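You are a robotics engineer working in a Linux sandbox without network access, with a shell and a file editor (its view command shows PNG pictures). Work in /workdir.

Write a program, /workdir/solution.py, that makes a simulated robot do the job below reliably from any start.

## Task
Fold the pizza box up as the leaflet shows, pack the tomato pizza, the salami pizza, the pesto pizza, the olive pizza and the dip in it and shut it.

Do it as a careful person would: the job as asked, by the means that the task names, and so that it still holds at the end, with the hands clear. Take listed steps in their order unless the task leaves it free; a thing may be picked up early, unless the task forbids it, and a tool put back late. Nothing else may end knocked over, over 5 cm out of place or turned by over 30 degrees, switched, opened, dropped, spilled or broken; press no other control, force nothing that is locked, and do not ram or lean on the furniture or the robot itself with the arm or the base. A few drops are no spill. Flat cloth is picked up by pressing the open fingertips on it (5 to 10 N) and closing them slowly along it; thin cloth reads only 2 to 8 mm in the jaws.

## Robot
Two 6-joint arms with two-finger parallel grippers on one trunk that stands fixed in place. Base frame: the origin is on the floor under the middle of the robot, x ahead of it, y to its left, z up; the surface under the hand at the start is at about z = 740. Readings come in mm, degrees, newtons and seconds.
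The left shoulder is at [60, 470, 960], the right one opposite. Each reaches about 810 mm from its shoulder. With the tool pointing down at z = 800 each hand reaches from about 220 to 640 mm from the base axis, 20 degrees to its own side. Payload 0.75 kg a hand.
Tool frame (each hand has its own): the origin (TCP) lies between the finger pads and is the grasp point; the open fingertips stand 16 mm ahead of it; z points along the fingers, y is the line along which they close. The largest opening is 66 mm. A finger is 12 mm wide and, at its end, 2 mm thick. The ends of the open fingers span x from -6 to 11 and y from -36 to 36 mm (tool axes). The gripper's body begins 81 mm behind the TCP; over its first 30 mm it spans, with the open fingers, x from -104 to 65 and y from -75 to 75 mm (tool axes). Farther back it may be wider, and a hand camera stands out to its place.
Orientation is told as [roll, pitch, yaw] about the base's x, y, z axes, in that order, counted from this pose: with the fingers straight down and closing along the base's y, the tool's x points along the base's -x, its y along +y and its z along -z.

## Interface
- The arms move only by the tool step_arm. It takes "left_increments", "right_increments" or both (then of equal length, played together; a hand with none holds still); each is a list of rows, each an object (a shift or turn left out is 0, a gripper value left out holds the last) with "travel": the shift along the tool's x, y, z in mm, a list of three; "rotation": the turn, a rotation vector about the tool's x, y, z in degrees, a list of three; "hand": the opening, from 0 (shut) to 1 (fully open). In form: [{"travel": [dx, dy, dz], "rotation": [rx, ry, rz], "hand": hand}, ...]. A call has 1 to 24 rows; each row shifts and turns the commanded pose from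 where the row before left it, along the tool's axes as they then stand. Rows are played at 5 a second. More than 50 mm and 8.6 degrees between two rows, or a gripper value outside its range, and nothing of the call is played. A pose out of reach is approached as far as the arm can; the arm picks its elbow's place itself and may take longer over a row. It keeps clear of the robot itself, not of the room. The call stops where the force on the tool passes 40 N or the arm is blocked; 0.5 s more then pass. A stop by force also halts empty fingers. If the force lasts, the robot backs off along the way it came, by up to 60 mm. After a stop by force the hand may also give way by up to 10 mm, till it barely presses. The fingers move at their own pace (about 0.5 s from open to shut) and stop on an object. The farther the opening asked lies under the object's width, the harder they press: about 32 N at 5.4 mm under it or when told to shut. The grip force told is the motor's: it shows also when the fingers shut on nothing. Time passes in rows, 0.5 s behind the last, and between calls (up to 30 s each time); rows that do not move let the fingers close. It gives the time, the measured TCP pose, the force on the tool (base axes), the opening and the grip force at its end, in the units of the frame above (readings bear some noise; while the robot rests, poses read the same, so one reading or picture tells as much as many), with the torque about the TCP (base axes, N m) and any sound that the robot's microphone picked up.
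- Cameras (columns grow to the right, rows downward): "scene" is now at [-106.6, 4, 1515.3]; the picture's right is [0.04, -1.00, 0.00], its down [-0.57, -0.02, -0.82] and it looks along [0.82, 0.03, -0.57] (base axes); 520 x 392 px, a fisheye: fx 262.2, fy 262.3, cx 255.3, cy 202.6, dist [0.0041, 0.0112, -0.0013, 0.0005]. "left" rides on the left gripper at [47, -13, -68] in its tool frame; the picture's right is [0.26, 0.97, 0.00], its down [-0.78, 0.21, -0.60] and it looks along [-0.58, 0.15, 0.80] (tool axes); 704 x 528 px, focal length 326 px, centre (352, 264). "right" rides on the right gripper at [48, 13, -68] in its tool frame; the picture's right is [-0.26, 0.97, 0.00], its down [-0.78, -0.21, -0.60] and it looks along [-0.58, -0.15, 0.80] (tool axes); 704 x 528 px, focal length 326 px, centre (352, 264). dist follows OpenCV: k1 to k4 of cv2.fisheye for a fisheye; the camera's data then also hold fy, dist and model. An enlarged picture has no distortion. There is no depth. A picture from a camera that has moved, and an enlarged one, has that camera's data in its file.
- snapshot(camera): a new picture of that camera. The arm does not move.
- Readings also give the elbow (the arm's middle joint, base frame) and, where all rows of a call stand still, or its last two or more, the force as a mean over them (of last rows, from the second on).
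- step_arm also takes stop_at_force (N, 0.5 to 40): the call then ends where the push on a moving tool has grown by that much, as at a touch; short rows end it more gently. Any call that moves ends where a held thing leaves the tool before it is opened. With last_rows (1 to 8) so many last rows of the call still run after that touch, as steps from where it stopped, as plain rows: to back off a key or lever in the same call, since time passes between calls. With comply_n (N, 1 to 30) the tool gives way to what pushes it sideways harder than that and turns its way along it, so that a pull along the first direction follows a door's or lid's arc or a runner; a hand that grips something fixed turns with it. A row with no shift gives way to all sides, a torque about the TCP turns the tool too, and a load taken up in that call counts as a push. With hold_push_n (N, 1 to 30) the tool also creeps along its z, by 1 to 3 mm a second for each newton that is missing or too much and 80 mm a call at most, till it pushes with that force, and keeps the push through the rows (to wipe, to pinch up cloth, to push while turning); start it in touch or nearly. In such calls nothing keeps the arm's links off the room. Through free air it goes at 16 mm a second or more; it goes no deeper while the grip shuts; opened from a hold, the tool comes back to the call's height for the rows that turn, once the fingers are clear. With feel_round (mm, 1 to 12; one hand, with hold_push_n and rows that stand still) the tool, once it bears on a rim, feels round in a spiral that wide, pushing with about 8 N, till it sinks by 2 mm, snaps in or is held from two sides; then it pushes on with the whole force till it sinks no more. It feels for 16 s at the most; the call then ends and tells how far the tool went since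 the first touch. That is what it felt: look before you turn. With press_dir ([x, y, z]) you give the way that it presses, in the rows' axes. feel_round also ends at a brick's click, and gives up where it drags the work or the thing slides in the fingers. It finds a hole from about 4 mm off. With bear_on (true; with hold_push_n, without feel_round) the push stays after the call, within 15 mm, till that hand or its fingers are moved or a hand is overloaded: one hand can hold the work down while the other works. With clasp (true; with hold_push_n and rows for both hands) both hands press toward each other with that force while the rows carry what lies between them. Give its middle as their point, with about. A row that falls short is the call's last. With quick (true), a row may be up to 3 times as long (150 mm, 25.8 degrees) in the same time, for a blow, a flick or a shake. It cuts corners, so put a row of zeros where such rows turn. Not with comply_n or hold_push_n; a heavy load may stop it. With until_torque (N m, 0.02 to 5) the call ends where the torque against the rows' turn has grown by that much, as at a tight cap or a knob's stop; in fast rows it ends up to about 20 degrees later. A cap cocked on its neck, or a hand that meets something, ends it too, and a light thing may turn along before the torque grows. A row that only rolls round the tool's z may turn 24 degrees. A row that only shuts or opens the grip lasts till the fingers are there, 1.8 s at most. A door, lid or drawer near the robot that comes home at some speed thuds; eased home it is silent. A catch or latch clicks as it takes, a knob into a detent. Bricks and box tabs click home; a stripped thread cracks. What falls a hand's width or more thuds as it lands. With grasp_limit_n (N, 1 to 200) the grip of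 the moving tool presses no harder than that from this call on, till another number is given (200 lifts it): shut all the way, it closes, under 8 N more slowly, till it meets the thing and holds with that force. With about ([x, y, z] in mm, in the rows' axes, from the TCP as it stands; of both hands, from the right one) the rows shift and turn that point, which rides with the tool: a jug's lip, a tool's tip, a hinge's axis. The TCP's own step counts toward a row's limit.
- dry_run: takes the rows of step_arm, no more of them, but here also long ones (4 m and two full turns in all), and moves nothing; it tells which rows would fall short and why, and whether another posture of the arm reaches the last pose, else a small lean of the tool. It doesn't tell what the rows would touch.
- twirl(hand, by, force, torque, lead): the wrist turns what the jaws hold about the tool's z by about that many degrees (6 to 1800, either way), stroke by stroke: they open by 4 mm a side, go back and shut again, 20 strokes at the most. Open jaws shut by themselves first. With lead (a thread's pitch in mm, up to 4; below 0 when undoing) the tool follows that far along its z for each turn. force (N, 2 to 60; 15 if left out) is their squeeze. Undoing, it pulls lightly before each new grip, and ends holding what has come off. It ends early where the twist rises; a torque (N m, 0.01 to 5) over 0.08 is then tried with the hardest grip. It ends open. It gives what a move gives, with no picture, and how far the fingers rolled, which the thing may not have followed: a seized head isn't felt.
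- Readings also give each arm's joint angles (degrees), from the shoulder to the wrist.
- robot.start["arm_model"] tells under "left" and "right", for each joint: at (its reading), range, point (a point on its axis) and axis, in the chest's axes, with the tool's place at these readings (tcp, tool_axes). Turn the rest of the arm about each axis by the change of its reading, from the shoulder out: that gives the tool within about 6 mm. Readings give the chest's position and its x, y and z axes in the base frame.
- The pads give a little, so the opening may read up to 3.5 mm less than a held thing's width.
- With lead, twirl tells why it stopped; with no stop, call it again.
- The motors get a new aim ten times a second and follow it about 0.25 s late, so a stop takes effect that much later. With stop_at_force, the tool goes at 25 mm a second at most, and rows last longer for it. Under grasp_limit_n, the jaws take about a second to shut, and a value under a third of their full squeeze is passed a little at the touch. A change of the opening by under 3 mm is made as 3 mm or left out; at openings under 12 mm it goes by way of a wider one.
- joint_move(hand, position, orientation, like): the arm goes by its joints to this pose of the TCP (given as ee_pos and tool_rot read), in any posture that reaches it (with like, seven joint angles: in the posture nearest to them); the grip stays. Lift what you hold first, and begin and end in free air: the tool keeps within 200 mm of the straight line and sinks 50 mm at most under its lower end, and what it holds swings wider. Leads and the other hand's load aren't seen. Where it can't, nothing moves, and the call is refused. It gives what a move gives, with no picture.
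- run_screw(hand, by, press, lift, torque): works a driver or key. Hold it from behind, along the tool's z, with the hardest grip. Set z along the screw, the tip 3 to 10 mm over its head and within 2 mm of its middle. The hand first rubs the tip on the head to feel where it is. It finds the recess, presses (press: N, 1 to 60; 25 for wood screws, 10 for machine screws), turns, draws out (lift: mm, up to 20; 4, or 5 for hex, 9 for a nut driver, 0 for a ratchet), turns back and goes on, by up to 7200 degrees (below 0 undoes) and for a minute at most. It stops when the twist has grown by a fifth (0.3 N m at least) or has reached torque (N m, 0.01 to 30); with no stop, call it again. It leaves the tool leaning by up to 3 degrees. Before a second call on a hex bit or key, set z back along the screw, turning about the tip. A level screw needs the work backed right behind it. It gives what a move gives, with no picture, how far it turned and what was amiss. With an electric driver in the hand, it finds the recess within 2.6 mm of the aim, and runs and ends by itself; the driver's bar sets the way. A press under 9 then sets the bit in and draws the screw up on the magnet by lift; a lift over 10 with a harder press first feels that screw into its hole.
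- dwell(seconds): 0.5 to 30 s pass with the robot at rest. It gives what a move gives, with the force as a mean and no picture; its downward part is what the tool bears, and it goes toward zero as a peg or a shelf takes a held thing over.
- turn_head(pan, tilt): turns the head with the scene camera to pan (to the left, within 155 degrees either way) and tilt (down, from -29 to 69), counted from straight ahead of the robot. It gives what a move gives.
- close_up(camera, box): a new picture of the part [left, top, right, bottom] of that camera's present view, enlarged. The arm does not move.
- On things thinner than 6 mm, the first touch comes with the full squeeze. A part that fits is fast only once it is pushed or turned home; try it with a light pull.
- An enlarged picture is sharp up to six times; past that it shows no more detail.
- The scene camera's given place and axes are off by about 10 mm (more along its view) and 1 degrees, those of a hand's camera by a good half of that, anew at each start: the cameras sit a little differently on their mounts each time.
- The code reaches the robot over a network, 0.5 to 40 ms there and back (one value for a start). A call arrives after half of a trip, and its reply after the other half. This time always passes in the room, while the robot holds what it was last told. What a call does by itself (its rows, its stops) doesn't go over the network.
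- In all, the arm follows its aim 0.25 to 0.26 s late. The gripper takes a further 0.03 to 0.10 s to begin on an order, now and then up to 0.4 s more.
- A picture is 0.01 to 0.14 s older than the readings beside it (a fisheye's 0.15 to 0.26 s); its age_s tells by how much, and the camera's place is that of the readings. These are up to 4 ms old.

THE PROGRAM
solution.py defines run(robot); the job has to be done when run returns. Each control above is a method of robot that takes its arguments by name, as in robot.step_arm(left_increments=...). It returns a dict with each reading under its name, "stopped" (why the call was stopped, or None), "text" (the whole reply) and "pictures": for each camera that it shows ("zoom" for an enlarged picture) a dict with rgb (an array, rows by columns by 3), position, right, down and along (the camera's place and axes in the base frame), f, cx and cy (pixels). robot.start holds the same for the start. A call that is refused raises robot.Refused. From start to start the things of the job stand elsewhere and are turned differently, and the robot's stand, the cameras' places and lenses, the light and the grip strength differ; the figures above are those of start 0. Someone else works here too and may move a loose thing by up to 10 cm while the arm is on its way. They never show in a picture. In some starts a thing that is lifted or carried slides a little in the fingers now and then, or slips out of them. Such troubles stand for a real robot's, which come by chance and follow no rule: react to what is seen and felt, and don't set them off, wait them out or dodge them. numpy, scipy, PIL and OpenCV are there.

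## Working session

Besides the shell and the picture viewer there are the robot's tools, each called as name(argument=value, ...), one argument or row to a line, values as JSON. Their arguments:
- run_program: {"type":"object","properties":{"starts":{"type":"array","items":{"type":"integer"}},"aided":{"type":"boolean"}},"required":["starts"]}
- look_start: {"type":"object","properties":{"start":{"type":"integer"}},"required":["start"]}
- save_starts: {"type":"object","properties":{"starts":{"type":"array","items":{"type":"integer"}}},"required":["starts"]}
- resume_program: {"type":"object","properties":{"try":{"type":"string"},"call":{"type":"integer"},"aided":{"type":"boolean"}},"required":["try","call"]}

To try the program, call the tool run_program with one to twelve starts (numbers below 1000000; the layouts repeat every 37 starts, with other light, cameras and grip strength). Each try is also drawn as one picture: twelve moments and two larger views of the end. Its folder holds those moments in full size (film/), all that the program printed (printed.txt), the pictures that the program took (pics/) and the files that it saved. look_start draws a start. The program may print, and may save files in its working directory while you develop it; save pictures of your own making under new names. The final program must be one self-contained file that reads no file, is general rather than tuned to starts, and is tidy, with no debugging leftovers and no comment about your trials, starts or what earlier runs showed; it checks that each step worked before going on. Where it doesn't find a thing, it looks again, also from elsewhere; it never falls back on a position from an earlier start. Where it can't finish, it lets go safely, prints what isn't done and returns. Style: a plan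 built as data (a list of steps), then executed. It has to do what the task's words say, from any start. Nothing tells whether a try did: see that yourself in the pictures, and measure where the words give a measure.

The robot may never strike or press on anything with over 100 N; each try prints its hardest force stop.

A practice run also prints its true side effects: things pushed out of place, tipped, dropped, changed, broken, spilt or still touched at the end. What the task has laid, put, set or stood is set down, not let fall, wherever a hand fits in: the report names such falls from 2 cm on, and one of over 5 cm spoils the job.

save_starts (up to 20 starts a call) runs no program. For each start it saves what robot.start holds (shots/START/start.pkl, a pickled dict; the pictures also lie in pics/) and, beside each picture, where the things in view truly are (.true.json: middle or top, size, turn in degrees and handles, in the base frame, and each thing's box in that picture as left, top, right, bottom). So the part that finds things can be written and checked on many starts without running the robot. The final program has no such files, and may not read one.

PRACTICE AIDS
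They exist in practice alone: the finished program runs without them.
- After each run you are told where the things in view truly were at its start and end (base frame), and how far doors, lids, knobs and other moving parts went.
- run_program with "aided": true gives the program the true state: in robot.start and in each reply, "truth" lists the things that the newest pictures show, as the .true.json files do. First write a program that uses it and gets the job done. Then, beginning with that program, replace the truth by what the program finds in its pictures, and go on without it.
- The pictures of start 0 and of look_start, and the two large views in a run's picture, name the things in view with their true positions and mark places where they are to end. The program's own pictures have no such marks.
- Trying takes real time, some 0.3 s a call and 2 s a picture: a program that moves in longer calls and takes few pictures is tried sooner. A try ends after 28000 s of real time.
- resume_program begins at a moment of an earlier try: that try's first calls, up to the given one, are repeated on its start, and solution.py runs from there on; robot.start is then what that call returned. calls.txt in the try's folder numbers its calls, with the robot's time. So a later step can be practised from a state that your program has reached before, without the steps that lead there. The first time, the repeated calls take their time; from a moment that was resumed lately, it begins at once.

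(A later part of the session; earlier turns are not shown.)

```bash
cd /workdir && cat src/e_folding.py
```

```text
from d_cell import *


# ---------------------------------------------------------------------------- holding and moving the box

def touch_poses(cell, hand, spots, leans, frames):
    """A map from a place of the box to a pose in which the shut fingers rest on flat card, at the first spot that has room."""
    def pose_at(spot, R, frame):
        return tool_at(R, apply(frame, [*spot, 3]), low_tip(R))

    def merit(at):
        return min(cell.clearance(hand, up(at(cell.box.frame), 12), 0), cell.ease(hand, list(map(at, frames)), 0), 7)

    flat = [spot for spot in spots if cell.box.distance(apply(cell.box.frame, [[*spot, 1.5]]))[0] < 0]
    return max((partial(pose_at, spot, leaning(hand, lean, yaw)) for spot in flat for yaw in (0, 90, -90) for lean in leans), key=merit)


def landing(cell, hand, T, push):
    """Rows that bring the fingertips down on T and press."""
    return line(cell.arms[hand].goal, [up(T, 14)]) + [Row(up(T, 7)), Row(up(T, 2))] + [Row(T, None, -push * EZ)] * 2


def pin(cell, hand, spot, lean):
    """The shut fingers hold the box down."""
    at = touch_poses(cell, hand, [spot], (lean, lean - 12, lean + 10), [cell.box.frame])
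    cell.travel(hand, up(at(cell.box.frame), 90), 0)
    cell.confirm()
    cell.play({hand: landing(cell, hand, at(cell.box.frame), 18)})


def unpin(cell, hand):
    T = cell.arms[hand].tool()
    cell.move(hand, [up(T, 8), up(T, 80)])


def drag(cell, goal):
    """Both hands press on the card with their fingertips, far apart, and slide it. The one that goes farther presses harder."""
    at = {}
    for hand, along in (('right', (-172, -118, -60, -20)), ('left', (210, 170))):
        at[hand] = touch_poses(cell, hand, [(u, v) for v in along for u in (0, 35, 65)], (15, 3), [cell.box.frame, goal])
        cell.travel(hand, up(at[hand](cell.box.frame), 70), 0)
    cell.confirm()
    start = cell.box.frame
    ways = {hand: at[hand](goal)[:3, 3] - at[hand](start)[:3, 3] for hand in at}
    longest = max(map(norm, ways.values())) + 1
    loads = {hand: 10 + 6 * norm(way) / longest for hand, way in ways.items()}
    cell.play({hand: landing(cell, hand, at[hand](start), loads[hand]) for hand in at})
    landed = {hand: shift(*cell.arms[hand].error()) for hand in at}
    pushes = {hand: loads[hand] * (0.45 * way / max(norm(way), 6) - EZ) for hand, way in ways.items()}
    shares = span(0, 1, 12 / longest)[1:]
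    for _ in range(2):
        cell.play({hand: [Row(landed[hand] @ at[hand](between(start, goal, t)), None, pushes[hand]) for t in shares] for hand in at})
        lags = {hand: np.clip(-cell.arms[hand].error(), -5, 5) * [1, 1, 0] for hand in at}
        if max(map(norm, lags.values())) < 2.5:
            break
        pushes, shares = {hand: pushes[hand] + lags[hand] for hand in at}, [1, 1]
    cell.box = Box(goal, cell.box.angles)
    cell.move_both({hand: [up(cell.arms[hand].tool(), dz) for dz in (6, 70)] for hand in at})


def slide_by_side(cell, goal):
    """The right hand takes a side wall and slides the box. The double front wall would work loose in a grip."""
    grips = [tool_at(leaning('right', 10, 90), [u, -30, 35]) for u in (-86.5, 86.5)]
    grip = max(grips, key=lambda grip: min(cell.ease('right', [frame @ grip for frame in (cell.box.frame, goal)], 24), 15))
    cell.travel('right', up(cell.box.frame @ grip, 60), 24)
    cell.confirm()
    start = cell.box.frame
    cell.move('right', [start @ grip], within=2)
    cell.play({'right': [Row(start @ grip, 0)]}, squeeze=22)
    if not 1 < cell.arms['right'].width < 9:
        raise Trouble('the side wall is not in the fingers')
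    shares = np.linspace(0, 1, steps_between(start, goal, 10, 2) + 1)[1:]
    cell.play({'right': [Row(between(start, goal, t) @ grip, 0, -EZ) for t in shares]}, squeeze=22, carrying=True)
    cell.box = Box(goal, cell.box.angles)
    cell.play({'right': [Row(goal @ grip, 20, ZERO)] * 2 + line(goal @ grip, [up(goal @ grip, 60)])}, squeeze=200)


# Where the box should lie for a step: the x, y and yaw liked best, how far from that y will do, and the poses needed there.
Place = namedtuple('Place', 'x y yaw leeway needs')


def room(cell, needs, frame):
    """How much the card and the hands have to spare once the box is slid to this frame."""
    move = frame @ inv(cell.box.frame)
    card = apply(move, cell.box.edges())
    spare = cell.free_space(card[card[:, 0] > 400]).min(initial=99) - 1
    if locked(cell):
        spare = min(spare, card[:, 0].min() - DECK_X - 10)
    return spare if spare < -8 else min(spare, *(cell.ease(hand, [move @ T for T in poses], width) for hand, poses, width in needs))


def roomy_frame(cell, place, needs):
    """The frame nearest to the place that leaves room enough, or else the most."""
    offsets = product(range(-72, 41, 4), (0, -20, 20), (0, 3, -3, 6, -6, 9, 12, 15))
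    best, goal = -np.inf, None
    for dx, dy, turn in sorted(offsets, key=lambda d: norm(np.multiply(d, [1, 0.7, 2]))):
        frame = on_table(place.x + dx, place.y + dy, place.yaw + turn)
        spare = room(cell, needs, frame)
        if spare > best + 0.5:
            best, goal = spare, frame
        if best > 8:
            break
    return goal


def put_in_place(cell, place):
    """Slides the box until the hands have room for the step."""
    for _ in range(3):
        needs, here = place.needs(cell), cell.box.frame
        near = abs(here[1, 3] - place.y) < place.leeway and -12 < yaw_of(here) - place.yaw < 18
        spare = room(cell, needs, here)
        if near and spare >= 0:
            return
        goal = roomy_frame(cell, place, needs)
        if (near and spare > room(cell, needs, goal) - 3) or steps_between(here, goal, 4, 2) == 1:
            return
        (slide_by_side if locked(cell) else drag)(cell, goal)
        cell.withdraw(*SIDE)
        cell.look(hands=SIDE)


# ---------------------------------------------------------------------------- folding card that lies on the table

def rest_after(top):
    """The angle that a crease keeps after it has been folded this far."""
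    return 0.65 * (top - 12)


def overbend(cell, name, first, goal, most=178):
    """How far to fold a crease: `first`, and on a later go as much farther as the last one fell short."""
    top = cell.notes[name] + (goal - cell.box.angles[name]) / 0.65 if name in cell.notes else first
    return float(np.clip(top, first, most))


# A crease as one hand works it: the creases that add up to its angle, its place (u, v) and outward direction on the box,
# the panel's length, the opening that pries it, which way the tool's y points, and the length of a narrow strip at its root.
Hinge = namedtuple('Hinge', 'creases hand u v heading length bite sense strip')
FAR_SIDE = Hinge(('far side',), 'right', 86.5, -30, 0, 50, 59, -1, 0)
NEAR_SIDE = Hinge(('near side',), 'right', -86.5, -70, 180, 50, 59, 1, 0)
INNER_WALL = Hinge(('wall top', 'inner wall'), 'right', 0, -141.8, -90, 54.6, 62, -1, 6.6)
FRONT_WALL = Hinge(('front wall',), 'right', 0, -91.7, -90, 0, 0, -1, 0)
FLAP = Hinge(('flap',), 'left', 0, 314.8, 90, 41.5, 54.5, 1, 0)


def angle_of(hinge, cell):
    return sum(cell.box.angles[name] for name in hinge.creases)


class Fold:
    """One hand astride a crease. One fingertip pins the card behind it, the other lifts the panel as the hand rolls over.

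    Its frame lies on the table under the crease, with x pointing out along the flat panel.
    """

    def __init__(self, cell, hinge):
        self.cell, self.hinge, self.hand, self.arm = cell, hinge, hinge.hand, cell.arms[hinge.hand]
        self.angle, self.sunk = angle_of(hinge, cell), 0.0

    def frame(self):
        return self.cell.box.frame @ pose(rz(self.hinge.heading), [self.hinge.u, self.hinge.v, 0])

    def axes(self, roll, aside=0):
        return ry(-roll) @ rx(aside) @ axes(-EZ, self.hinge.sense * EX)

    def by_lifter(self, roll, width, x, z, aside=0):
        """The pose with the lifting fingertip x beyond the flat panel's edge and z over the table."""
        R = self.axes(roll, aside)
        return self.frame() @ tool_at(R, [self.hinge.length + x, 0, z], low_tip(R, self.hinge.sense * width / 2))

    def by_pin(self, behind, roll, width, z=3.5):
        """The pose with the pinning fingertip this far behind the crease."""
        R = self.axes(roll)
        z += 1.5 * max(sind(roll), 0) + self.sunk
        return self.frame() @ tool_at(R, [-behind, 0, z], low_tip(R, -self.hinge.sense * width / 2))

    def push(self, inward, down):
        return self.frame()[:3, :3] @ [-inward, 0, -down]

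    def play(self, rows, squeeze=None):
        self.cell.play({self.hand: rows}, squeeze)

    def outer_face(self, behind, angle, share=1.0):
        """A point of the panel's outer face, seen from the pinning fingertip."""
        strip = self.hinge.strip
        return [behind, -1.5] + strip * ray(angle / 2) + (share * self.hinge.length - strip) * ray(angle) + 1.5 * ray(angle - 90)

    def opening(self, behind, angle, roll):
        """The opening that holds the panel at this angle."""
        edge, normal = self.outer_face(behind, angle), ray(angle - 90)
        width = edge @ ray(roll) - 0.087 * (edge @ ray(roll + 90))
        if angle > roll + 60:
            width = max(width, edge @ normal / (ray(roll) @ normal))
        return min(width, OPEN)

    def feel_card(self, behind, roll):
        """The card's height is where the pinning fingertip has come to rest."""
        tip = TIP - [0, self.hinge.sense * self.arm.width / 2, 0]
        dz = apply(self.arm.tool(), tip)[2] - apply(self.by_pin(behind, roll, self.arm.width), tip)[2]
        self.sunk += dz
        self.arm.aimed = self.arm.joints(up(self.arm.goal, dz))

    def bear_down(self, behind, roll):
        self.feel_card(behind, roll)
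        self.play([Row(self.by_pin(behind, roll, self.arm.width), None, self.push(1, 23))])
        self.feel_card(behind, roll)

    def come_down(self, behind, roll, width):
        self.cell.travel(self.hand, self.by_pin(behind, roll, width, 70), width)
        self.cell.confirm(self.hand)
        self.cell.move(self.hand, [self.by_pin(behind, roll, width, 9)], within=1.5)
        self.play([Row(self.by_pin(behind, roll, width, 4)), Row(self.by_pin(behind, roll, width), None, self.push(0, 8))])

    def hold(self, seconds):
        """The longer a crease is held, the less it springs back."""
        self.play([Row(self.arm.goal)])
        self.cell.wait(seconds)

    def let_go(self, behind, roll, width):
        path = [(roll, w) for w in span(width, OPEN, 8)[1:]] + [(r, OPEN) for r in span(roll, 20, 7)[1:]]
        self.play([Row(self.by_pin(behind, r, w), w, self.push(0, 4)) for r, w in path], squeeze=200)
        self.cell.move(self.hand, [up(self.arm.tool(), 6), back(self.arm.tool(), 70)])

    def roll_edge(self, behind, rolls, per_call, least):
        """With the panel's cut edge pressed against the lifting finger, the hand rolls about the pinning fingertip."""
        for i in range(0, len(rolls), per_call):
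            part = rolls[i:i + per_call]
            self.play([Row(self.by_pin(behind, r, self.arm.width), self.arm.width - 7, self.push(2, 23)) for r in part], squeeze=11)
            self.feel_card(behind, part[-1])
            if self.arm.width < least or (self.arm.squeeze < 2 and i > per_call):
                break
        else:
            self.hold(3)
        self.let_go(behind, part[-1], self.arm.width)

    def pry(self):
        """Gets a panel off the table: a fingertip is set on the table beside its edge and bites on it."""
        shut, wide = self.hinge.bite, min(self.hinge.bite + 7, OPEN)
        tilt, bite = -atand(5, wide), -atand(3, shut)
        self.cell.travel(self.hand, self.by_lifter(tilt, wide, 4, 45), wide)
        self.cell.confirm(self.hand)
        self.cell.move(self.hand, [self.by_lifter(tilt, wide, 4, 6)], mm=12, within=1.5)
        rows = [Row(self.by_lifter(tilt, wide, x, z), None, self.push(0, f)) for x, z, f in ((4, 2, 0), (4, 0.5, 1), (1.5, 0.5, 2), (-1.5, 0.5, 2))]
        rows += [Row(self.by_lifter(tilt, w, -1.5, 0.5), w, self.push(1, 3)) for w in span(wide, shut, 3)[1:]]
        self.play(rows + [Row(self.by_lifter(bite, shut, -1.5, 0.5), None, self.push(1, f)) for f in (4, 8)], squeeze=11)
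        T = inv(self.frame()) @ self.arm.tool()
        behind = -apply(T, low_tip(T, -self.hinge.sense * self.arm.width / 2))[0]
        self.bear_down(behind, bite)
        self.roll_edge(behind, [bite, -1, *range(2, 40, 3)], 2, self.hinge.length - 6)

    def lift_edge(self):
        """Takes a panel that already stands off the table farther up by its edge."""
        width = self.opening(8, self.angle, 0)
        self.come_down(8, 0, min(width + 8, OPEN))
        self.bear_down(8, 0)
        self.play([Row(self.by_pin(8, 0, w), w, self.push(1, 23)) for w in span(self.arm.width, width + 1, 4)[1:]], squeeze=11)
        self.feel_card(8, 0)
        self.roll_edge(8, list(span(0, 48, 4)), 3, 0.6 * self.hinge.length)

    def stroke(self, behind, roll_at, top, seconds):
        """The lifting finger pushes the panel's face over to `top`, while the hand rolls as `roll_at` tells."""
        path = [(roll_at(a), self.opening(behind, a, roll_at(a))) for a in span(self.angle - 3, top, 6)]
        roll, width = path[0]
        self.come_down(behind, roll, min(width + 8, OPEN))
        self.feel_card(behind, roll)
        path = [(roll, w) for w in span(min(width + 8, OPEN), width, 8)[1:]] + path
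        jaws = [None] + [w for _, w in path]
        rows = [(r, w, jaw) for (r, w), jaw in zip(path + path[-1:], jaws)]
        for i in range(0, len(rows), 4):
            self.play([Row(self.by_pin(behind, r, w), jaw, self.push(0, 18)) for r, w, jaw in rows[i:i + 4]], squeeze=200)
            self.feel_card(behind, rows[i:i + 4][-1][0])
        self.hold(seconds)
        self.let_go(behind, *path[-1])

    def sweep(self):
        """A stroke that keeps the fingertip at the panel's edge, for a panel that still leans far out."""
        height = max(self.outer_face(9, self.angle - 3)[1], 0)

        def roll_at(angle):
            edge = self.outer_face(9, angle)
            return min(atand(edge[1], edge[0]) - np.degrees(np.arcsin(min(height / norm(edge), 0.9))), 50)

        self.stroke(9, roll_at, self.angle + 76, 4)

    def pressing_point(self):
        return min(36, 60 - self.outer_face(0, max(self.angle, 55))[0])

    def press(self, top):
        """A stroke that lays the standing panel far over the floor."""
        behind = self.pressing_point()

        def roll_at(angle):
            point = self.outer_face(behind, angle, 0.68)
            return min(atand(point[1], point[0]), 0.9 * (angle - self.angle + 3), 49)

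        self.stroke(behind, roll_at, top, 7)


def lift_panel(hinge, cell):
    """One go at raising a panel from the table, in the way that suits its angle."""
    fold = Fold(cell, hinge)
    (fold.pry if fold.angle < 8 else fold.lift_edge if fold.angle < 32 else fold.sweep)()


def lifting_needs(hinge, cell):
    fold = Fold(cell, hinge)
    lowest = fold.by_lifter(-4.5, OPEN, 3, 0.5) if fold.angle < 8 else fold.by_pin(8, 0, OPEN)
    return [(hinge.hand, [lowest, fold.by_pin(9, 20, OPEN)], OPEN), (hinge.hand, [fold.by_pin(9, 48, 45)], 45)]


def square_side(hinge, cell):
    name = hinge.creases[0]
    top = overbend(cell, name, 154, 90)
    Fold(cell, hinge).press(top)
    cell.notes[name] = top


def squaring_needs(hinge, cell):
    fold = Fold(cell, hinge)
    behind = fold.pressing_point()
    return [(hinge.hand, [fold.by_pin(behind, 0, OPEN), fold.by_pin(behind, 20, OPEN)], OPEN), (hinge.hand, [fold.by_pin(behind, 49, 20)], 20)]


# ---------------------------------------------------------------------------- folding card that stands free

def bend(cell, hand, at, name, top, squeeze):
    """Takes a panel by its faces, turns it to `top` and goes back with it. at(angle) is the tool's pose for an angle."""
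    now, rest = cell.box.angles[name], max(rest_after(top), cell.box.angles[name])
    cell.travel(hand, back(at(now), 50), 24)
    cell.move(hand, [at(now)], within=1.5)
    for rows in ([Row(at(now), 0)], [Row(at(a)) for a in span(now, top, 7)[1:]]):
        cell.play({hand: rows}, squeeze)
        if not 1 < cell.arms[hand].width < 9:
            raise Trouble(f'the {name} is not in the fingers')
    cell.wait(6)
    cell.play({hand: [Row(at(a)) for a in span(top, rest, 7)[1:]] + [Row(at(rest), 18)] * 3}, squeeze=200)
    cell.move(hand, [back(at(rest), 50)])
    cell.box, cell.felt = cell.box.folded({name: rest}), [name]


def easiest(cell, hand, options, angles):
    """Of several maps from an angle to the tool's pose, the one that leaves the most to spare."""
    return max(options, key=lambda at: min(cell.ease(hand, [back(at(angles[0]), 50), *map(at, angles)], 24), 12))


def ear_poses(cell, side, end):
    """The hand for an ear, and its poses as it holds the ear from above."""
    hand, name = 'right' if end == 'front' else 'left', f'{side} {end} ear'
    su, sv = 1 if side == 'far' else -1, -1 if end == 'front' else 1
    now, wall = cell.box.angles[name], cell.box.angles[side + ' side']

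    def at(grip, angle):
        return cell.box.folded({name: angle, side + ' side': np.interp(angle, [now, now + 30], [wall, min(wall, 89)])}).panels()[name] @ grip

    grips = [tool_at(axes(-su * EX, face * EZ), [su * 122.5, sv * 130.3, 1.5]) for face in (1, -1)]
    return hand, easiest(cell, hand, [partial(at, grip) for grip in grips], span(now, 155, 30))


def ear_needs(side, end, cell):
    hand, at = ear_poses(cell, side, end)
    return [(hand, [at(a) for a in span(cell.box.angles[f'{side} {end} ear'], 155, 45)], 10)]


def fold_ear(side, end, cell):
    name = f'{side} {end} ear'
    hand, at = ear_poses(cell, side, end)
    top = overbend(cell, name, 152, 90.5, 165)
    pin(cell, OTHER[hand], *(((0, 60), 25) if end == 'front' else ((0, -30), 20)))
    bend(cell, hand, at, name, top, 20)
    cell.notes[name] = top
    unpin(cell, OTHER[hand])


# ---------------------------------------------------------------------------- the double front wall

def inner_wall_point(front, bent, r):
    """The inner wall's outer face, r from its crease, in the frame of the front wall's crease.

    Of the angle by which it is bent, the stiff crease before the wall's top takes little, till the ears lever it over.
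    """
    top = np.interp(bent, [18, 70, 150, 180], [0, 19, 25, 55])
    return [0, 1.5] + 50.1 * ray(front) + 6.6 * ray(front + top) + r * ray(front + bent) + 1.5 * ray(front + bent - 90)


def raising_needs(cell):
    fold = Fold(cell, FRONT_WALL)
    return [('right', [fold.by_lifter(-48, OPEN, 118, 15), fold.by_lifter(-48, OPEN, 30, 70)], OPEN)]


def raise_front_wall(cell):
    """A fingertip goes under the lifted inner wall and carries it up, and the front wall with it."""
    fold, bent = Fold(cell, FRONT_WALL), angle_of(INNER_WALL, cell) + 3
    at = partial(fold.by_lifter, -48, OPEN)
    pin(cell, 'left', (0, 50), 22)
    cell.travel('right', at(118, 70), OPEN)
    cell.move('right', [at(118, 15), at(112, 5)], mm=12, within=1.5)
    cell.move('right', [at(86, 4)], mm=8)
    points = [inner_wall_point(a, bent, 22 + 6 * max(1 - a / 30, 0)) for a in span(0, 92, 6)]
    for i in range(0, len(points), 4):
        fold.play([Row(at(*p), None, fold.push(2, 0)) for p in points[i:i + 4]])
    cell.wait(3)
    cell.move('right', [at(30, 70), at(100, 40), at(125, 70)])
    cell.box = cell.box.folded({'front wall': 48})
    unpin(cell, 'left')


ROLLING = FRONT_WALL._replace(u=-42)
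ON_RIDGE = tool_at(leaning('left', 62), [50, -87, 56.5], (2.5, 5.5, 8.5))


def astride(cell, inner, outer, aside=0):
    """The row that has one fingertip at `inner` and the other as near to `outer` as the hand's opening and tilt allow."""
    tilt = float(np.clip(atand(inner[1] - outer[1], max(outer[0] - inner[0], 1)), -2, 47))
    width = min((outer[0] - inner[0]) / cosd(tilt), OPEN)
    return Row(Fold(cell, ROLLING).by_lifter(-tilt, width, *(inner + width * ray(-tilt)), aside), width, ZERO)


def pushing_up(cell, front, bent):
    """The front wall is pushed up by the inner wall while that is nearly straight, and else by its own face."""
    if bent < 70:
        return astride(cell, inner_wall_point(front, bent + 4, 35), [np.interp(front, [34, 70, 90], [112, 72, 25]), 36])
    outer = [0, 1.5] + 36 * ray(front) + 2 * ray(front - 90)
    return astride(cell, outer + OPEN * ray(133), outer)


def rolling(cell, bent):
    """One fingertip bears on the inner wall and the other backs the standing front wall."""
    outside = np.interp(bent, [27, 55, 90, 150], [25, 8, 3, 1.5])
    return astride(cell, inner_wall_point(90, bent, 32), [outside, 36], np.interp(bent, [120, 175], [0, 25]))


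def rolling_needs(cell):
    rows = [pushing_up(cell, 35, 25)] + [rolling(cell, bent) for bent in (30, 90, 130, 180)]
    return [('right', [row.pose for row in rows], 40), ('left', [cell.box.frame @ ON_RIDGE], 0)]


def locked(cell):
    """Both tabs have clicked and the wall has stayed up."""
    return cell.clicks >= 2 and cell.box.angles['front wall'] > 84


def press_tabs(cell, clamp):
    """The left hand bears on the wall's top, while the right holds both walls together and strokes them downward."""
    ridge, way = cell.box.frame @ ON_RIDGE, cell.box.frame[:3, :3] @ [0, 0.12, -1]
    cell.travel('left', up(ridge, 25), 0)
    cell.move('left', [up(ridge, 7)], within=1.5)
    for push in (22, 26, 28, 28):
        cell.play({'left': [Row(ridge, None, 10 * way)] * 2})
        cell.play({'right': [Row(clamp, 0, -4 * EZ)] * 4}, squeeze=26)
        cell.play({'right': [Row(clamp, 0, -6 * EZ)] * 2}, squeeze=8)
        cell.play({'left': [Row(ridge, None, push * way)] * 2})
        cell.play({'right': [Row(up(clamp, -dz), 0, -9 * EZ) for dz in span(2, 13, 1.5)]}, squeeze=8)
        cell.wait(2)
        if cell.clicks >= 2:
            break
        cell.play({'left': [Row(ridge, None, 10 * way)], 'right': [Row(up(clamp, -dz), 14, ZERO) for dz in (13, 13, 6, 0)]}, squeeze=200)
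    cell.play({'left': [Row(ridge, None, 12 * way)]})


def lock_front_wall(cell):
    """Rolls the inner wall over the ears and presses its tabs into their slots. If they don't take, it is let up gently."""
    def roll(rows):
        for i in range(0, len(rows), 5):
            cell.play({'right': rows[i:i + 5]}, squeeze=15)

    front, bent = cell.box.angles['front wall'], angle_of(INNER_WALL, cell)
    if front < 84:
        cell.clicks = 0
    pin(cell, 'left', (-30, 50), 22)
    rows = [pushing_up(cell, angle, bent) for angle in span(min(front, 90) - 14, 90, 6)]
    rows += [rolling(cell, angle) for angle in span(min(bent + 4, 65), 180, 6)]
    clamp = rows[-1].pose
    cell.travel('right', back(rows[0].pose, 55), rows[0].width)
    cell.move('right', [rows[0].pose])
    roll(rows[1:] + [Row(clamp, 0, -4 * EZ)] * 2)
    if cell.arms['right'].width > 22:
        raise Trouble('the inner wall has not gone down')
    cell.box = cell.box.folded({'front wall': 90, 'wall top': 83, 'inner wall': 97})
    unpin(cell, 'left')
    press_tabs(cell, clamp)
    if cell.clicks >= 2:
        cell.felt = INNER_WALL.creases
        cell.play({'right': [Row(up(clamp, -10), 26, ZERO)] * 3}, squeeze=200)
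    else:
        roll([rolling(cell, angle) for angle in span(170, 90, 8)] + [pushing_up(cell, angle, 90) for angle in span(90, 35, 8)])
    cell.move('right', [back(cell.arms['right'].goal, 70)])
    unpin(cell, 'left')
```

```bash
cd /workdir && cat src/f_lid.py src/z_plan.py; cat build.py dev/footer.py lg.sh mock.py ed.py
```

```text
from e_folding import *


# ---------------------------------------------------------------------------- the lid

ON_FLOOR = (0, -10), 22


def lid_point(wall, slope, s, d=-1.5):
    """(v, z) of the point s along the lid and d inside it, with the back wall and the lid at these angles to the table."""
    return [91.5, 1.5] + 50 * ray(wall) + s * ray(slope) + d * ray(slope + 90)


def flap_point(wall, slope, flap, r, d=-1.5):
    return lid_point(wall, slope, 173.3, 0) + r * ray(slope + flap) + d * ray(slope + flap + 90)


def in_profile(cell, point, lean, y=0.0):
    """The pose in the box's middle plane that leans toward the lid's end and has the fingertip at y on this (v, z)."""
    return cell.box.frame @ tool_at(rx(-lean) @ DOWN, [0, *point], TIP + [0, y, 0])


def under_flap(cell, wall, load=1.0, d=-1.5, r=26):
    """The left hand with a fingertip under the flap; under load the lid and the flap give a little."""
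    point = flap_point(wall, wall + 10 * load, cell.box.angles['flap'] + 10 * load, r, d)
    return in_profile(cell, point, np.interp(wall, [20, 90], [50, 12]), 20)


def lid_needs(cell):
    return [('left', [under_flap(cell, wall) for wall in (0, 20, 45, 70, 90)], 40)]


def raise_lid(cell):
    """A fingertip goes under the lifted flap and carries it up, and the lid and the back wall with it."""
    at, now = partial(under_flap, cell), cell.box.angles['back wall']
    pin(cell, 'right', *ON_FLOOR)
    cell.travel('left', up(at(now, 0, -6, 60), 40), 40)
    cell.move('left', [up(at(now, 0, -6, 52), -8)], within=1.5)
    cell.move('left', [at(now, 0, -6)], mm=8)
    for part in np.array_split(span(now, 90, 4), 3):
        cell.play({'left': [Row(at(wall, min((wall - now) / 12, 1))) for wall in part]})
    cell.wait(4)
    cell.play({'left': [Row(at(wall, (wall - 30) / 60)) for wall in span(90, 30, 5)]})
    cell.move('left', [at(30, 0) @ shift(0, 15, -45)])
    cell.box = cell.box.folded({'back wall': 45})
    unpin(cell, 'right')


def wing_poses(cell, side):
    """The left hand's poses as it holds a wing by its faces from the lid's free end."""
    name, su = side + ' wing', 1 if side == 'far' else -1

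    def at(grip, angle):
        return cell.box.folded({name: angle}).panels()[name] @ grip

    grips = [tool_at(axes([-su * sind(25), -cosd(25), 0], face * EZ), [su * 106, 284, 1.5]) for face in (-1, 1)]
    return easiest(cell, 'left', [partial(at, grip) for grip in grips], span(cell.box.angles[name], 118, 30))


def wing_pinch(cell, side, skew, face, angle):
    """The pose that has one finger on the outside of the lid and one on the outside of the wing."""
    su, half = 1 if side == 'far' else -1, (180 - angle) / 2
    inward = np.array([-su * cosd(half), 0, sind(half)])
    R = axes(sind(skew) * inward - cosd(skew) * EY, face * np.array([su * sind(half), 0, cosd(half)]))
    point = [su * 82.1, 276, 1.5] + inward * (29 * cosd(half) - 1.5 * sind(half))
    return cell.box.panels()['lid'] @ tool_at(R, point, TIP + 5 * np.sign(R[:, 0] @ inward) * EX)


def pinch_poses(cell, side):
    options = [partial(wing_pinch, cell, side, skew, face) for skew in (28, 22) for face in (-1, 1)]
    return easiest(cell, 'left', options, span(cell.box.angles[side + ' wing'], 170, 30))


def wing_needs(side, cell):
    now = cell.box.angles[side + ' wing']
    at, top = (wing_poses(cell, side), 118) if now < 55 else (pinch_poses(cell, side), 170)
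    return [('left', [back(at(now), 50), *map(at, span(now, top, 45))], 30)]


def fold_wing(side, cell):
    """A flat wing is turned up by its faces. One that stands is pinched against the lid."""
    name = side + ' wing'
    pin(cell, 'right', *ON_FLOOR)
    now = cell.box.angles[name]
    if now < 55:
        bend(cell, 'left', wing_poses(cell, side), name, 118, 28)
    else:
        at, top = pinch_poses(cell, side), overbend(cell, name, 167, 92, 184)
        width = lambda angle: 58 * sind((180 - angle) / 2) + 3 * cosd((180 - angle) / 2)
        cell.travel('left', back(at(now), 50), width(now) + 12)
        cell.move('left', [at(now)], within=1.5)
        cell.play({'left': [Row(at(now), width(now) + 5)] + [Row(at(a), width(a)) for a in span(now, top, 6)]}, squeeze=200)
        cell.wait(6)
        cell.play({'left': [Row(at(a), width(a)) for a in span(top, 90, 7)[1:]] + [Row(at(90), width(90) + 12)] * 2})
        cell.move('left', [back(at(90), 50)])
        cell.box, cell.notes[name] = cell.box.folded({name: 90}), top
    unpin(cell, 'right')


def flap_poses(cell):
    def at(grip, angle):
        return cell.box.folded({'flap': angle}).panels()['flap'] @ grip

    grips = [tool_at(axes(-EY, face * EZ), [0, 334, 1.5]) for face in (-1, 1)]
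    return easiest(cell, 'left', [partial(at, grip) for grip in grips], span(cell.box.angles['flap'], 84, 30))


def flap_needs(cell):
    return [('left', list(map(flap_poses(cell), span(cell.box.angles['flap'], 84, 30))), 24)]


def fold_flap(cell):
    pin(cell, 'right', *ON_FLOOR)
    bend(cell, 'left', flap_poses(cell), 'flap', 84, 28)
    unpin(cell, 'right')
from f_lid import *


# ---------------------------------------------------------------------------- the plan

# A step is tried until `done`, at most `tries` times. Before each go the box is put in `place`; after it,
# the creases in `watch` are measured, group by group, within the ranges given.
Step = namedtuple('Step', 'name done act place watch tries', defaults=(None, (), 4))


def reached(least, *creases):
    return lambda cell: sum(cell.box.angles[name] for name in creases) >= least


def central(needs):
    return Place(358, -32, 2, 30, needs)


def side_steps():
    sides = {'far': FAR_SIDE, 'near': NEAR_SIDE}
    for side, hinge in sides.items():
        yield Step(f'raise the {side} side', reached(56, side + ' side'), partial(lift_panel, hinge),
                   central(partial(lifting_needs, hinge)), [{side + ' side': (0, 95)}], 9)
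    for side, hinge in sides.items():
        watch = [{side + ' side': (45, 110)}] + [{f'{side} {end} ear': (-60, 10)} for end in ('front', 'back')]
        yield Step(f'square the {side} side', reached(87, side + ' side'), partial(square_side, hinge),
                   central(partial(squaring_needs, hinge)), watch, 5)
    for end, side in product(('front', 'back'), sides):
        name = f'{side} {end} ear'
        yield Step(f'fold in the {name}', reached(86.5, name), partial(fold_ear, side, end),
                   central(partial(ear_needs, side, end)), [{side + ' side': (75, 105)}, {name: (-60, 115)}])


def front_steps():
    walls = [{'front wall': (0, 100)}, {'wall top': (0, 100), 'inner wall': (0, 115)}]
    yield Step('lift the inner wall', reached(14, *INNER_WALL.creases), partial(lift_panel, INNER_WALL),
               central(partial(lifting_needs, INNER_WALL)), [{'inner wall': (0, 70)}], 6)
    yield Step('raise the front wall', reached(38, 'front wall'), raise_front_wall,
               central(raising_needs), [{'front wall': (0, 80), 'inner wall': (0, 60)}])
    yield Step('roll the inner wall in and lock its tabs', locked, lock_front_wall, central(rolling_needs), walls, 5)


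def lid_steps():
    lid = {'back wall': (0, 100), 'lid': (-20, 40)}
    yield Step('lift the flap', reached(18, 'flap'), partial(lift_panel, FLAP),
               Place(358, -128, 2, 12, partial(lifting_needs, FLAP)), [{'flap': (0, 70)}], 6)
    yield Step('raise the back wall and the lid', reached(24, 'back wall'), raise_lid, central(lid_needs), [lid, {'flap': (0, 70)}])
    for side, yaw in (('far', 0), ('near', -10)):
        yield Step(f'fold in the {side} wing', reached(88, side + ' wing'), partial(fold_wing, side), Place(358, -32, yaw, 30, partial(wing_needs, side)),
                   [{'back wall': (15, 80)}, {side + ' wing': (-10, 115)}, {'flap': (-15, 45)}], 6)
    yield Step('fold the flap', reached(38, 'flap'), fold_flap, Place(358, -32, -4, 30, flap_needs), [{'back wall': (15, 80)}, {'flap': (-15, 90)}])


PLAN = [Step('find the blank and learn the robot\'s errors', lambda cell: cell.board is not None, Cell.calibrate, tries=3),
        *side_steps(), *front_steps(), *lid_steps()]


def attempt(cell, step):
    """One go at a step, and a look at what came of it."""
    cell.felt = ()
    try:
        if step.place:
            put_in_place(cell, step.place)
        step.act(cell)
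        cell.withdraw(*SIDE)
    except Trouble as trouble:
        print(f'{step.name}: {trouble}')
        cell.recover()
    if cell.board:
        cell.look(step.watch, SIDE)


def carry_out(cell, step):
    for _ in range(step.tries):
        if not step.done(cell):
            attempt(cell, step)
    return step.done(cell)


def run(robot):
    cell, to_do = Cell(robot), list(PLAN)
    try:
        while to_do and carry_out(cell, to_do[0]):
            to_do.pop(0)
    except Trouble as trouble:
        print(f'{to_do[0].name}: {trouble}')
    print('Not done: ' + '; '.join(step.name for step in to_do) if to_do else 'The box is folded, packed and shut.')
#!/usr/bin/env python3
"""build.py final | build.py [stop=NAME] [resume=RUN:START:CALL] [hook=FILE]"""
import sys,glob,re
opt=dict(a.split('=',1) if '=' in a else (a,1) for a in sys.argv[1:])
parts=[re.sub(r'^from [a-z]_\w+ import \*\n','',open(f).read(),flags=re.M).strip('\n') for f in sorted(glob.glob('/workdir/src/*.py'))]
s='\n\n\n'.join(parts)+'\n'
if 'final' not in opt:
    ck=None
    if 'resume' in opt:
        r,st,c=opt['resume'].split(':'); ck=glob.glob(f'/workdir/runs/{int(r):03d}_start{st}/ck_{c}.pkl')[0]; print(ck)
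    s+=open('/workdir/dev/footer.py').read()+f"STOP_AT = {opt.get('stop')!r}\nRESUME = {ck!r}\nMAX_TRIES = {opt.get('tries', 9)}\n"
    if 'hook' in opt: s+=open(opt['hook']).read()
open('/workdir/solution.py','w').write(s); compile(s,'solution.py','exec'); print(len(s.split('\n')),'lines')


# ======================= development only
import pickle as _pk, time as _time, traceback as _tb
np.set_printoptions(precision=1, suppress=True, linewidth=220)
_D = dict(n=0, truth={}, log=None, t0=_time.time(), step=0)
_NAMES = {'far side': 'right side', 'near side': 'left side', 'far front ear': 'right front ear', 'near front ear': 'left front ear',
          'far back ear': 'right back ear', 'near back ear': 'left back ear', 'far wing': 'right lid wing', 'near wing': 'left lid wing', 'flap': 'lid flap'}
_ab = lambda n: n[0] + 'wg' if n.endswith('wing') else ''.join(w[0] for w in n.split()) if ' ' in n else n
def LOG(*a):
    print(_D['n'], *a, file=_D['log'], flush=True)
def _true(name):
    if name == 'back wall' and 'lid' in _D['truth'] and 'pizza box' in _D['truth']:
        b, l = _D['truth']['pizza box'], _D['truth']['lid']; p = rz(-b['yaw']) @ np.subtract(l['centre'], b['centre'])
        return atand(p[2], p[1] - 91.5) - atand(86.65 * sind(l['now']), 50 + 86.65 * cosd(l['now']))
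    t = _D['truth'].get(_NAMES.get(name, name)); return t['now'] if t and 'now' in t else np.nan
def _state(all=False):
    out = []
    for n in CREASES:
        v = _true(n)
        if np.isfinite(v) and (abs(v - _D.setdefault('last', {}).get(n, 0)) > 0.8 or (all and abs(v) > 0.8)): out.append(f'{_ab(n)}={v:.0f}'); _D['last'][n] = v
    b = _D['truth'].get('pizza box')
    if b:
        key = (*b['centre'], b['yaw'], b['tilt'])
        if key != _D.get('lastbox') or all: out.append('box' + ','.join(f'{x:.0f}' for x in key))
        _D['lastbox'] = key
    for n in ('tomato pizza', 'salami pizza', 'pesto pizza', 'olive pizza', 'dip'):
        b = _D['truth'].get(n)
        if b:
            key = (*b['centre'], b['yaw'], b['tilt'])
            if key != _D.get('last' + n, key): out.append(n[:3] + ','.join(f'{x:.0f}' for x in key))
            _D['last' + n] = key
    return ' '.join(out)
_call = Body.call
def _logged_call(self, name, **kw):
    _D['n'] += 1
    try: r = _call(self, name, **kw)
    except Trouble as t: LOG(name, 'REFUSED', str(t)[:200]); raise
    for t in r.get('truth') or []: _D['truth'][t['name'].replace('pizza box ', '')] = t
    if name in ('step_arm', 'dwell'):
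        hands = [h for h in SIDE if h + '_increments' in kw]
        who = [f.name for f in _tb.extract_stack()[:-1] if f.name not in ('play', 'move', 'move_both', 'call', 'wait', '<lambda>')][-1]
        LOG(who, *[f"{h[0]}:e{self.arms[h].error()} F{self.arms[h].force.round()} w{self.arms[h].width} g{self.arms[h].squeeze}" for h in hands], _state(),
            *[x[:160] for x in r['text'].split('\n') if x.startswith('heard')], (r['stopped'] or '')[:120])
    return r
Body.call = _logged_call
_look = Cell.look
def _logged_look(self, watched=(), hands=()):
    fit = _look(self, watched, hands); b = _D['truth'].get('pizza box'); B = self.box.frame
    d = f"d{B[:2, 3] - b['centre'][:2]} {yaw_of(B) - b['yaw']:.1f}" if b else ''
    names = [n for g in watched for n in g]
    LOG('LOOK', f'{B[:3, 3]} {yaw_of(B):.1f}', d, f'm{fit.matched.sum()}/{fit.missing.sum():.0f} rms{fit.rms:.2f}',
        *[f'{_ab(n)}={self.box.angles[n]:.1f}({_true(n):.0f})' for n in CREASES if n in names or abs(self.box.angles[n] - _true(n)) > 2.5])
    return fit
Cell.look = _logged_look
Cell.__getstate__ = lambda self: {k: v for k, v in self.__dict__.items() if k != 'robot'}
_attempt = attempt
def attempt(cell, step):
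    i = [s.name for s in PLAN].index(step.name)
    if step.name.startswith(STOP_AT or '#'): raise Trouble('stop here')
    arms = {h: a.__dict__ for h, a in cell.arms.items()}
    state = {k: v for k, v in cell.__dict__.items() if k not in ('robot', 'arms', 'box')}
    _pk.dump((i, _D['n'], {k: v for k, v in _D.items() if k != 'log'}, state, arms, cell.box.__dict__), open(f"ck_{_D['n']}.pkl", 'wb'))
    n0 = _D['n']; LOG('==== ATTEMPT', step.name, _state(True))
    _attempt(cell, step)
    names = [n for g in step.watch for n in g]
    LOG('==== RESULT', n0, step.name[:24], *[f'{_ab(n)}={cell.box.angles[n]:.0f}({_true(n):.0f})' for n in names], 'ok' if step.done(cell) else '', f"t{_time.time() - _D['t0']:.0f}")
def run(robot):
    _D['log'] = open('log.txt', 'w'); cell, first = Cell(robot), 0
    for t in robot.start.get('truth') or []: _D['truth'][t['name'].replace('pizza box ', '')] = t
    if RESUME:
        first, _, d, state, arms, box = _pk.load(open(RESUME, 'rb')); _D.update(d); cell.__dict__.update(state); cell.box.__dict__.update(box)
        for h in arms: cell.arms[h].__dict__.update(arms[h])
        _D['t0'] = _time.time()
    to_do = [s._replace(tries=min(s.tries, MAX_TRIES)) if s.name.startswith(("roll", "raise the back", "fold the flap", "shut", "pack")) else s for s in PLAN[first:]]
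    try:
        HOOK(cell)
        while to_do and carry_out(cell, to_do[0]): to_do.pop(0)
    except Trouble as trouble: print(f'{to_do[0].name}: {trouble}')
    except Exception: print(_tb.format_exc()[-900:])
    LOG('END', _state(True))
    print('calls', _D['n'], 'first not done:', to_do[0].name if to_do else None)
def HOOK(cell): pass
#!/bin/bash
# lg.sh RUN START [pattern] : the log without travel lines
f=$(ls -d /workdir/runs/$(printf %03d $1)_start$2*/ | head -1)log.txt
if [ -z "$3" ]; then grep -v "^[0-9]* \(travel\|withdraw\|settle\|turn_head\)" $f | cut -c1-${W:-140}; else grep "$3" $f | cut -c1-${W:-140}; fi
import sys,pickle,glob,json,time; sys.path.insert(0,'/workdir/src')
from z_plan import *
np.set_printoptions(precision=1,suppress=True,linewidth=220)
def load(path):
    first,_,d,state,arms,box=pickle.load(open(path,'rb')); c=object.__new__(Cell); c.__dict__.update(state); c.arms={}
    for h in arms: c.arms[h]=object.__new__(Arm); c.arms[h].__dict__.update(arms[h])
    c.box=Box(box['frame'],box['angles']); return c
def layout(s):
    T={}
    for c in ('scene','left','right'):
        for t in json.load(open(f'/workdir/shots/{s}/pics/000_{c}.true.json'))['things']: T[t['name']]=t
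    names=[n for n in ('tomato pizza','salami pizza','pesto pizza','olive pizza','dip') if n in T]
    f=np.array([T[n]['centre'][:2] for n in names]); p=np.polyfit(f[:,1],f[:,0],1)
    return (p[1]-32,p[0],f[:,1].min()-37,f[:,1].max()+42),T
from PIL import Image
from vt import draw
from mont import mont
def picture(path):
    j=json.load(open(path[:-4]+'.json')); j['rgb']=np.array(Image.open(path).convert('RGB')); return j
def view_of(c,path):
    p=picture(path); kind=path[:-4].split('_')[-1]
    return View(p,stated_camera(p)@c.head_mount) if kind=='zoom' else View(p,c.arms[kind].tool()@c.arms[kind].mount)
def at_call(run,start,n):
    """the cell at checkpoint n and the three views of the look before it"""
    d=glob.glob(f'/workdir/runs/{run:03d}_start{start}')[0]; c=load(f'{d}/ck_{n}.pkl')
    calls=[l.split() for l in open(d+'/calls.txt')]; k=-1; files=sorted(glob.glob(d+'/pics/*.png'),key=lambda f:int(f.split('/')[-1].split('_')[0]))
    shots=[int(x[0]) for x in calls if x[0].isdigit() and x[-1] in('snapshot','close_up')]
    own=[f for f in files if not f.split('/')[-1].startswith('000')]
    i=max(j for j,m in enumerate(shots) if m<=n)
    if len(own)!=len(shots): i+=len(own)-len(shots)
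    return c,[view_of(c,f) for f in own[i-2:i+1]]
def show(V,box,h=520):
    for i,v in enumerate(V): cv2.imwrite(f'/tmp/v{i}.png',draw(v,box))
    import os; os.system(f'python3 /workdir/mont.py {len(V)} {h} '+' '.join(f'/tmp/v{i}.png' for i in range(len(V))))
def sub(f,a,b):
    f='/workdir/src/'+[n for n in __import__('os').listdir('/workdir/src') if n.startswith(f) and n.endswith('.py')][0]
    s=open(f).read(); assert s.count(a)==1,(f,a[:60],s.count(a)); open(f,'w').write(s.replace(a,b))
def cut(f,a,b,new):
    """replace from the start of a up to the start of b (None: the end)"""
    f='/workdir/src/'+[n for n in __import__('os').listdir('/workdir/src') if n.startswith(f) and n.endswith('.py')][0]
    s=open(f).read(); assert s.count(a)==1,(f,a[:60],s.count(a)); i=s.index(a); j=len(s) if b is None else s.index(b,i)
    open(f,'w').write(s[:i]+new+s[j:])
```

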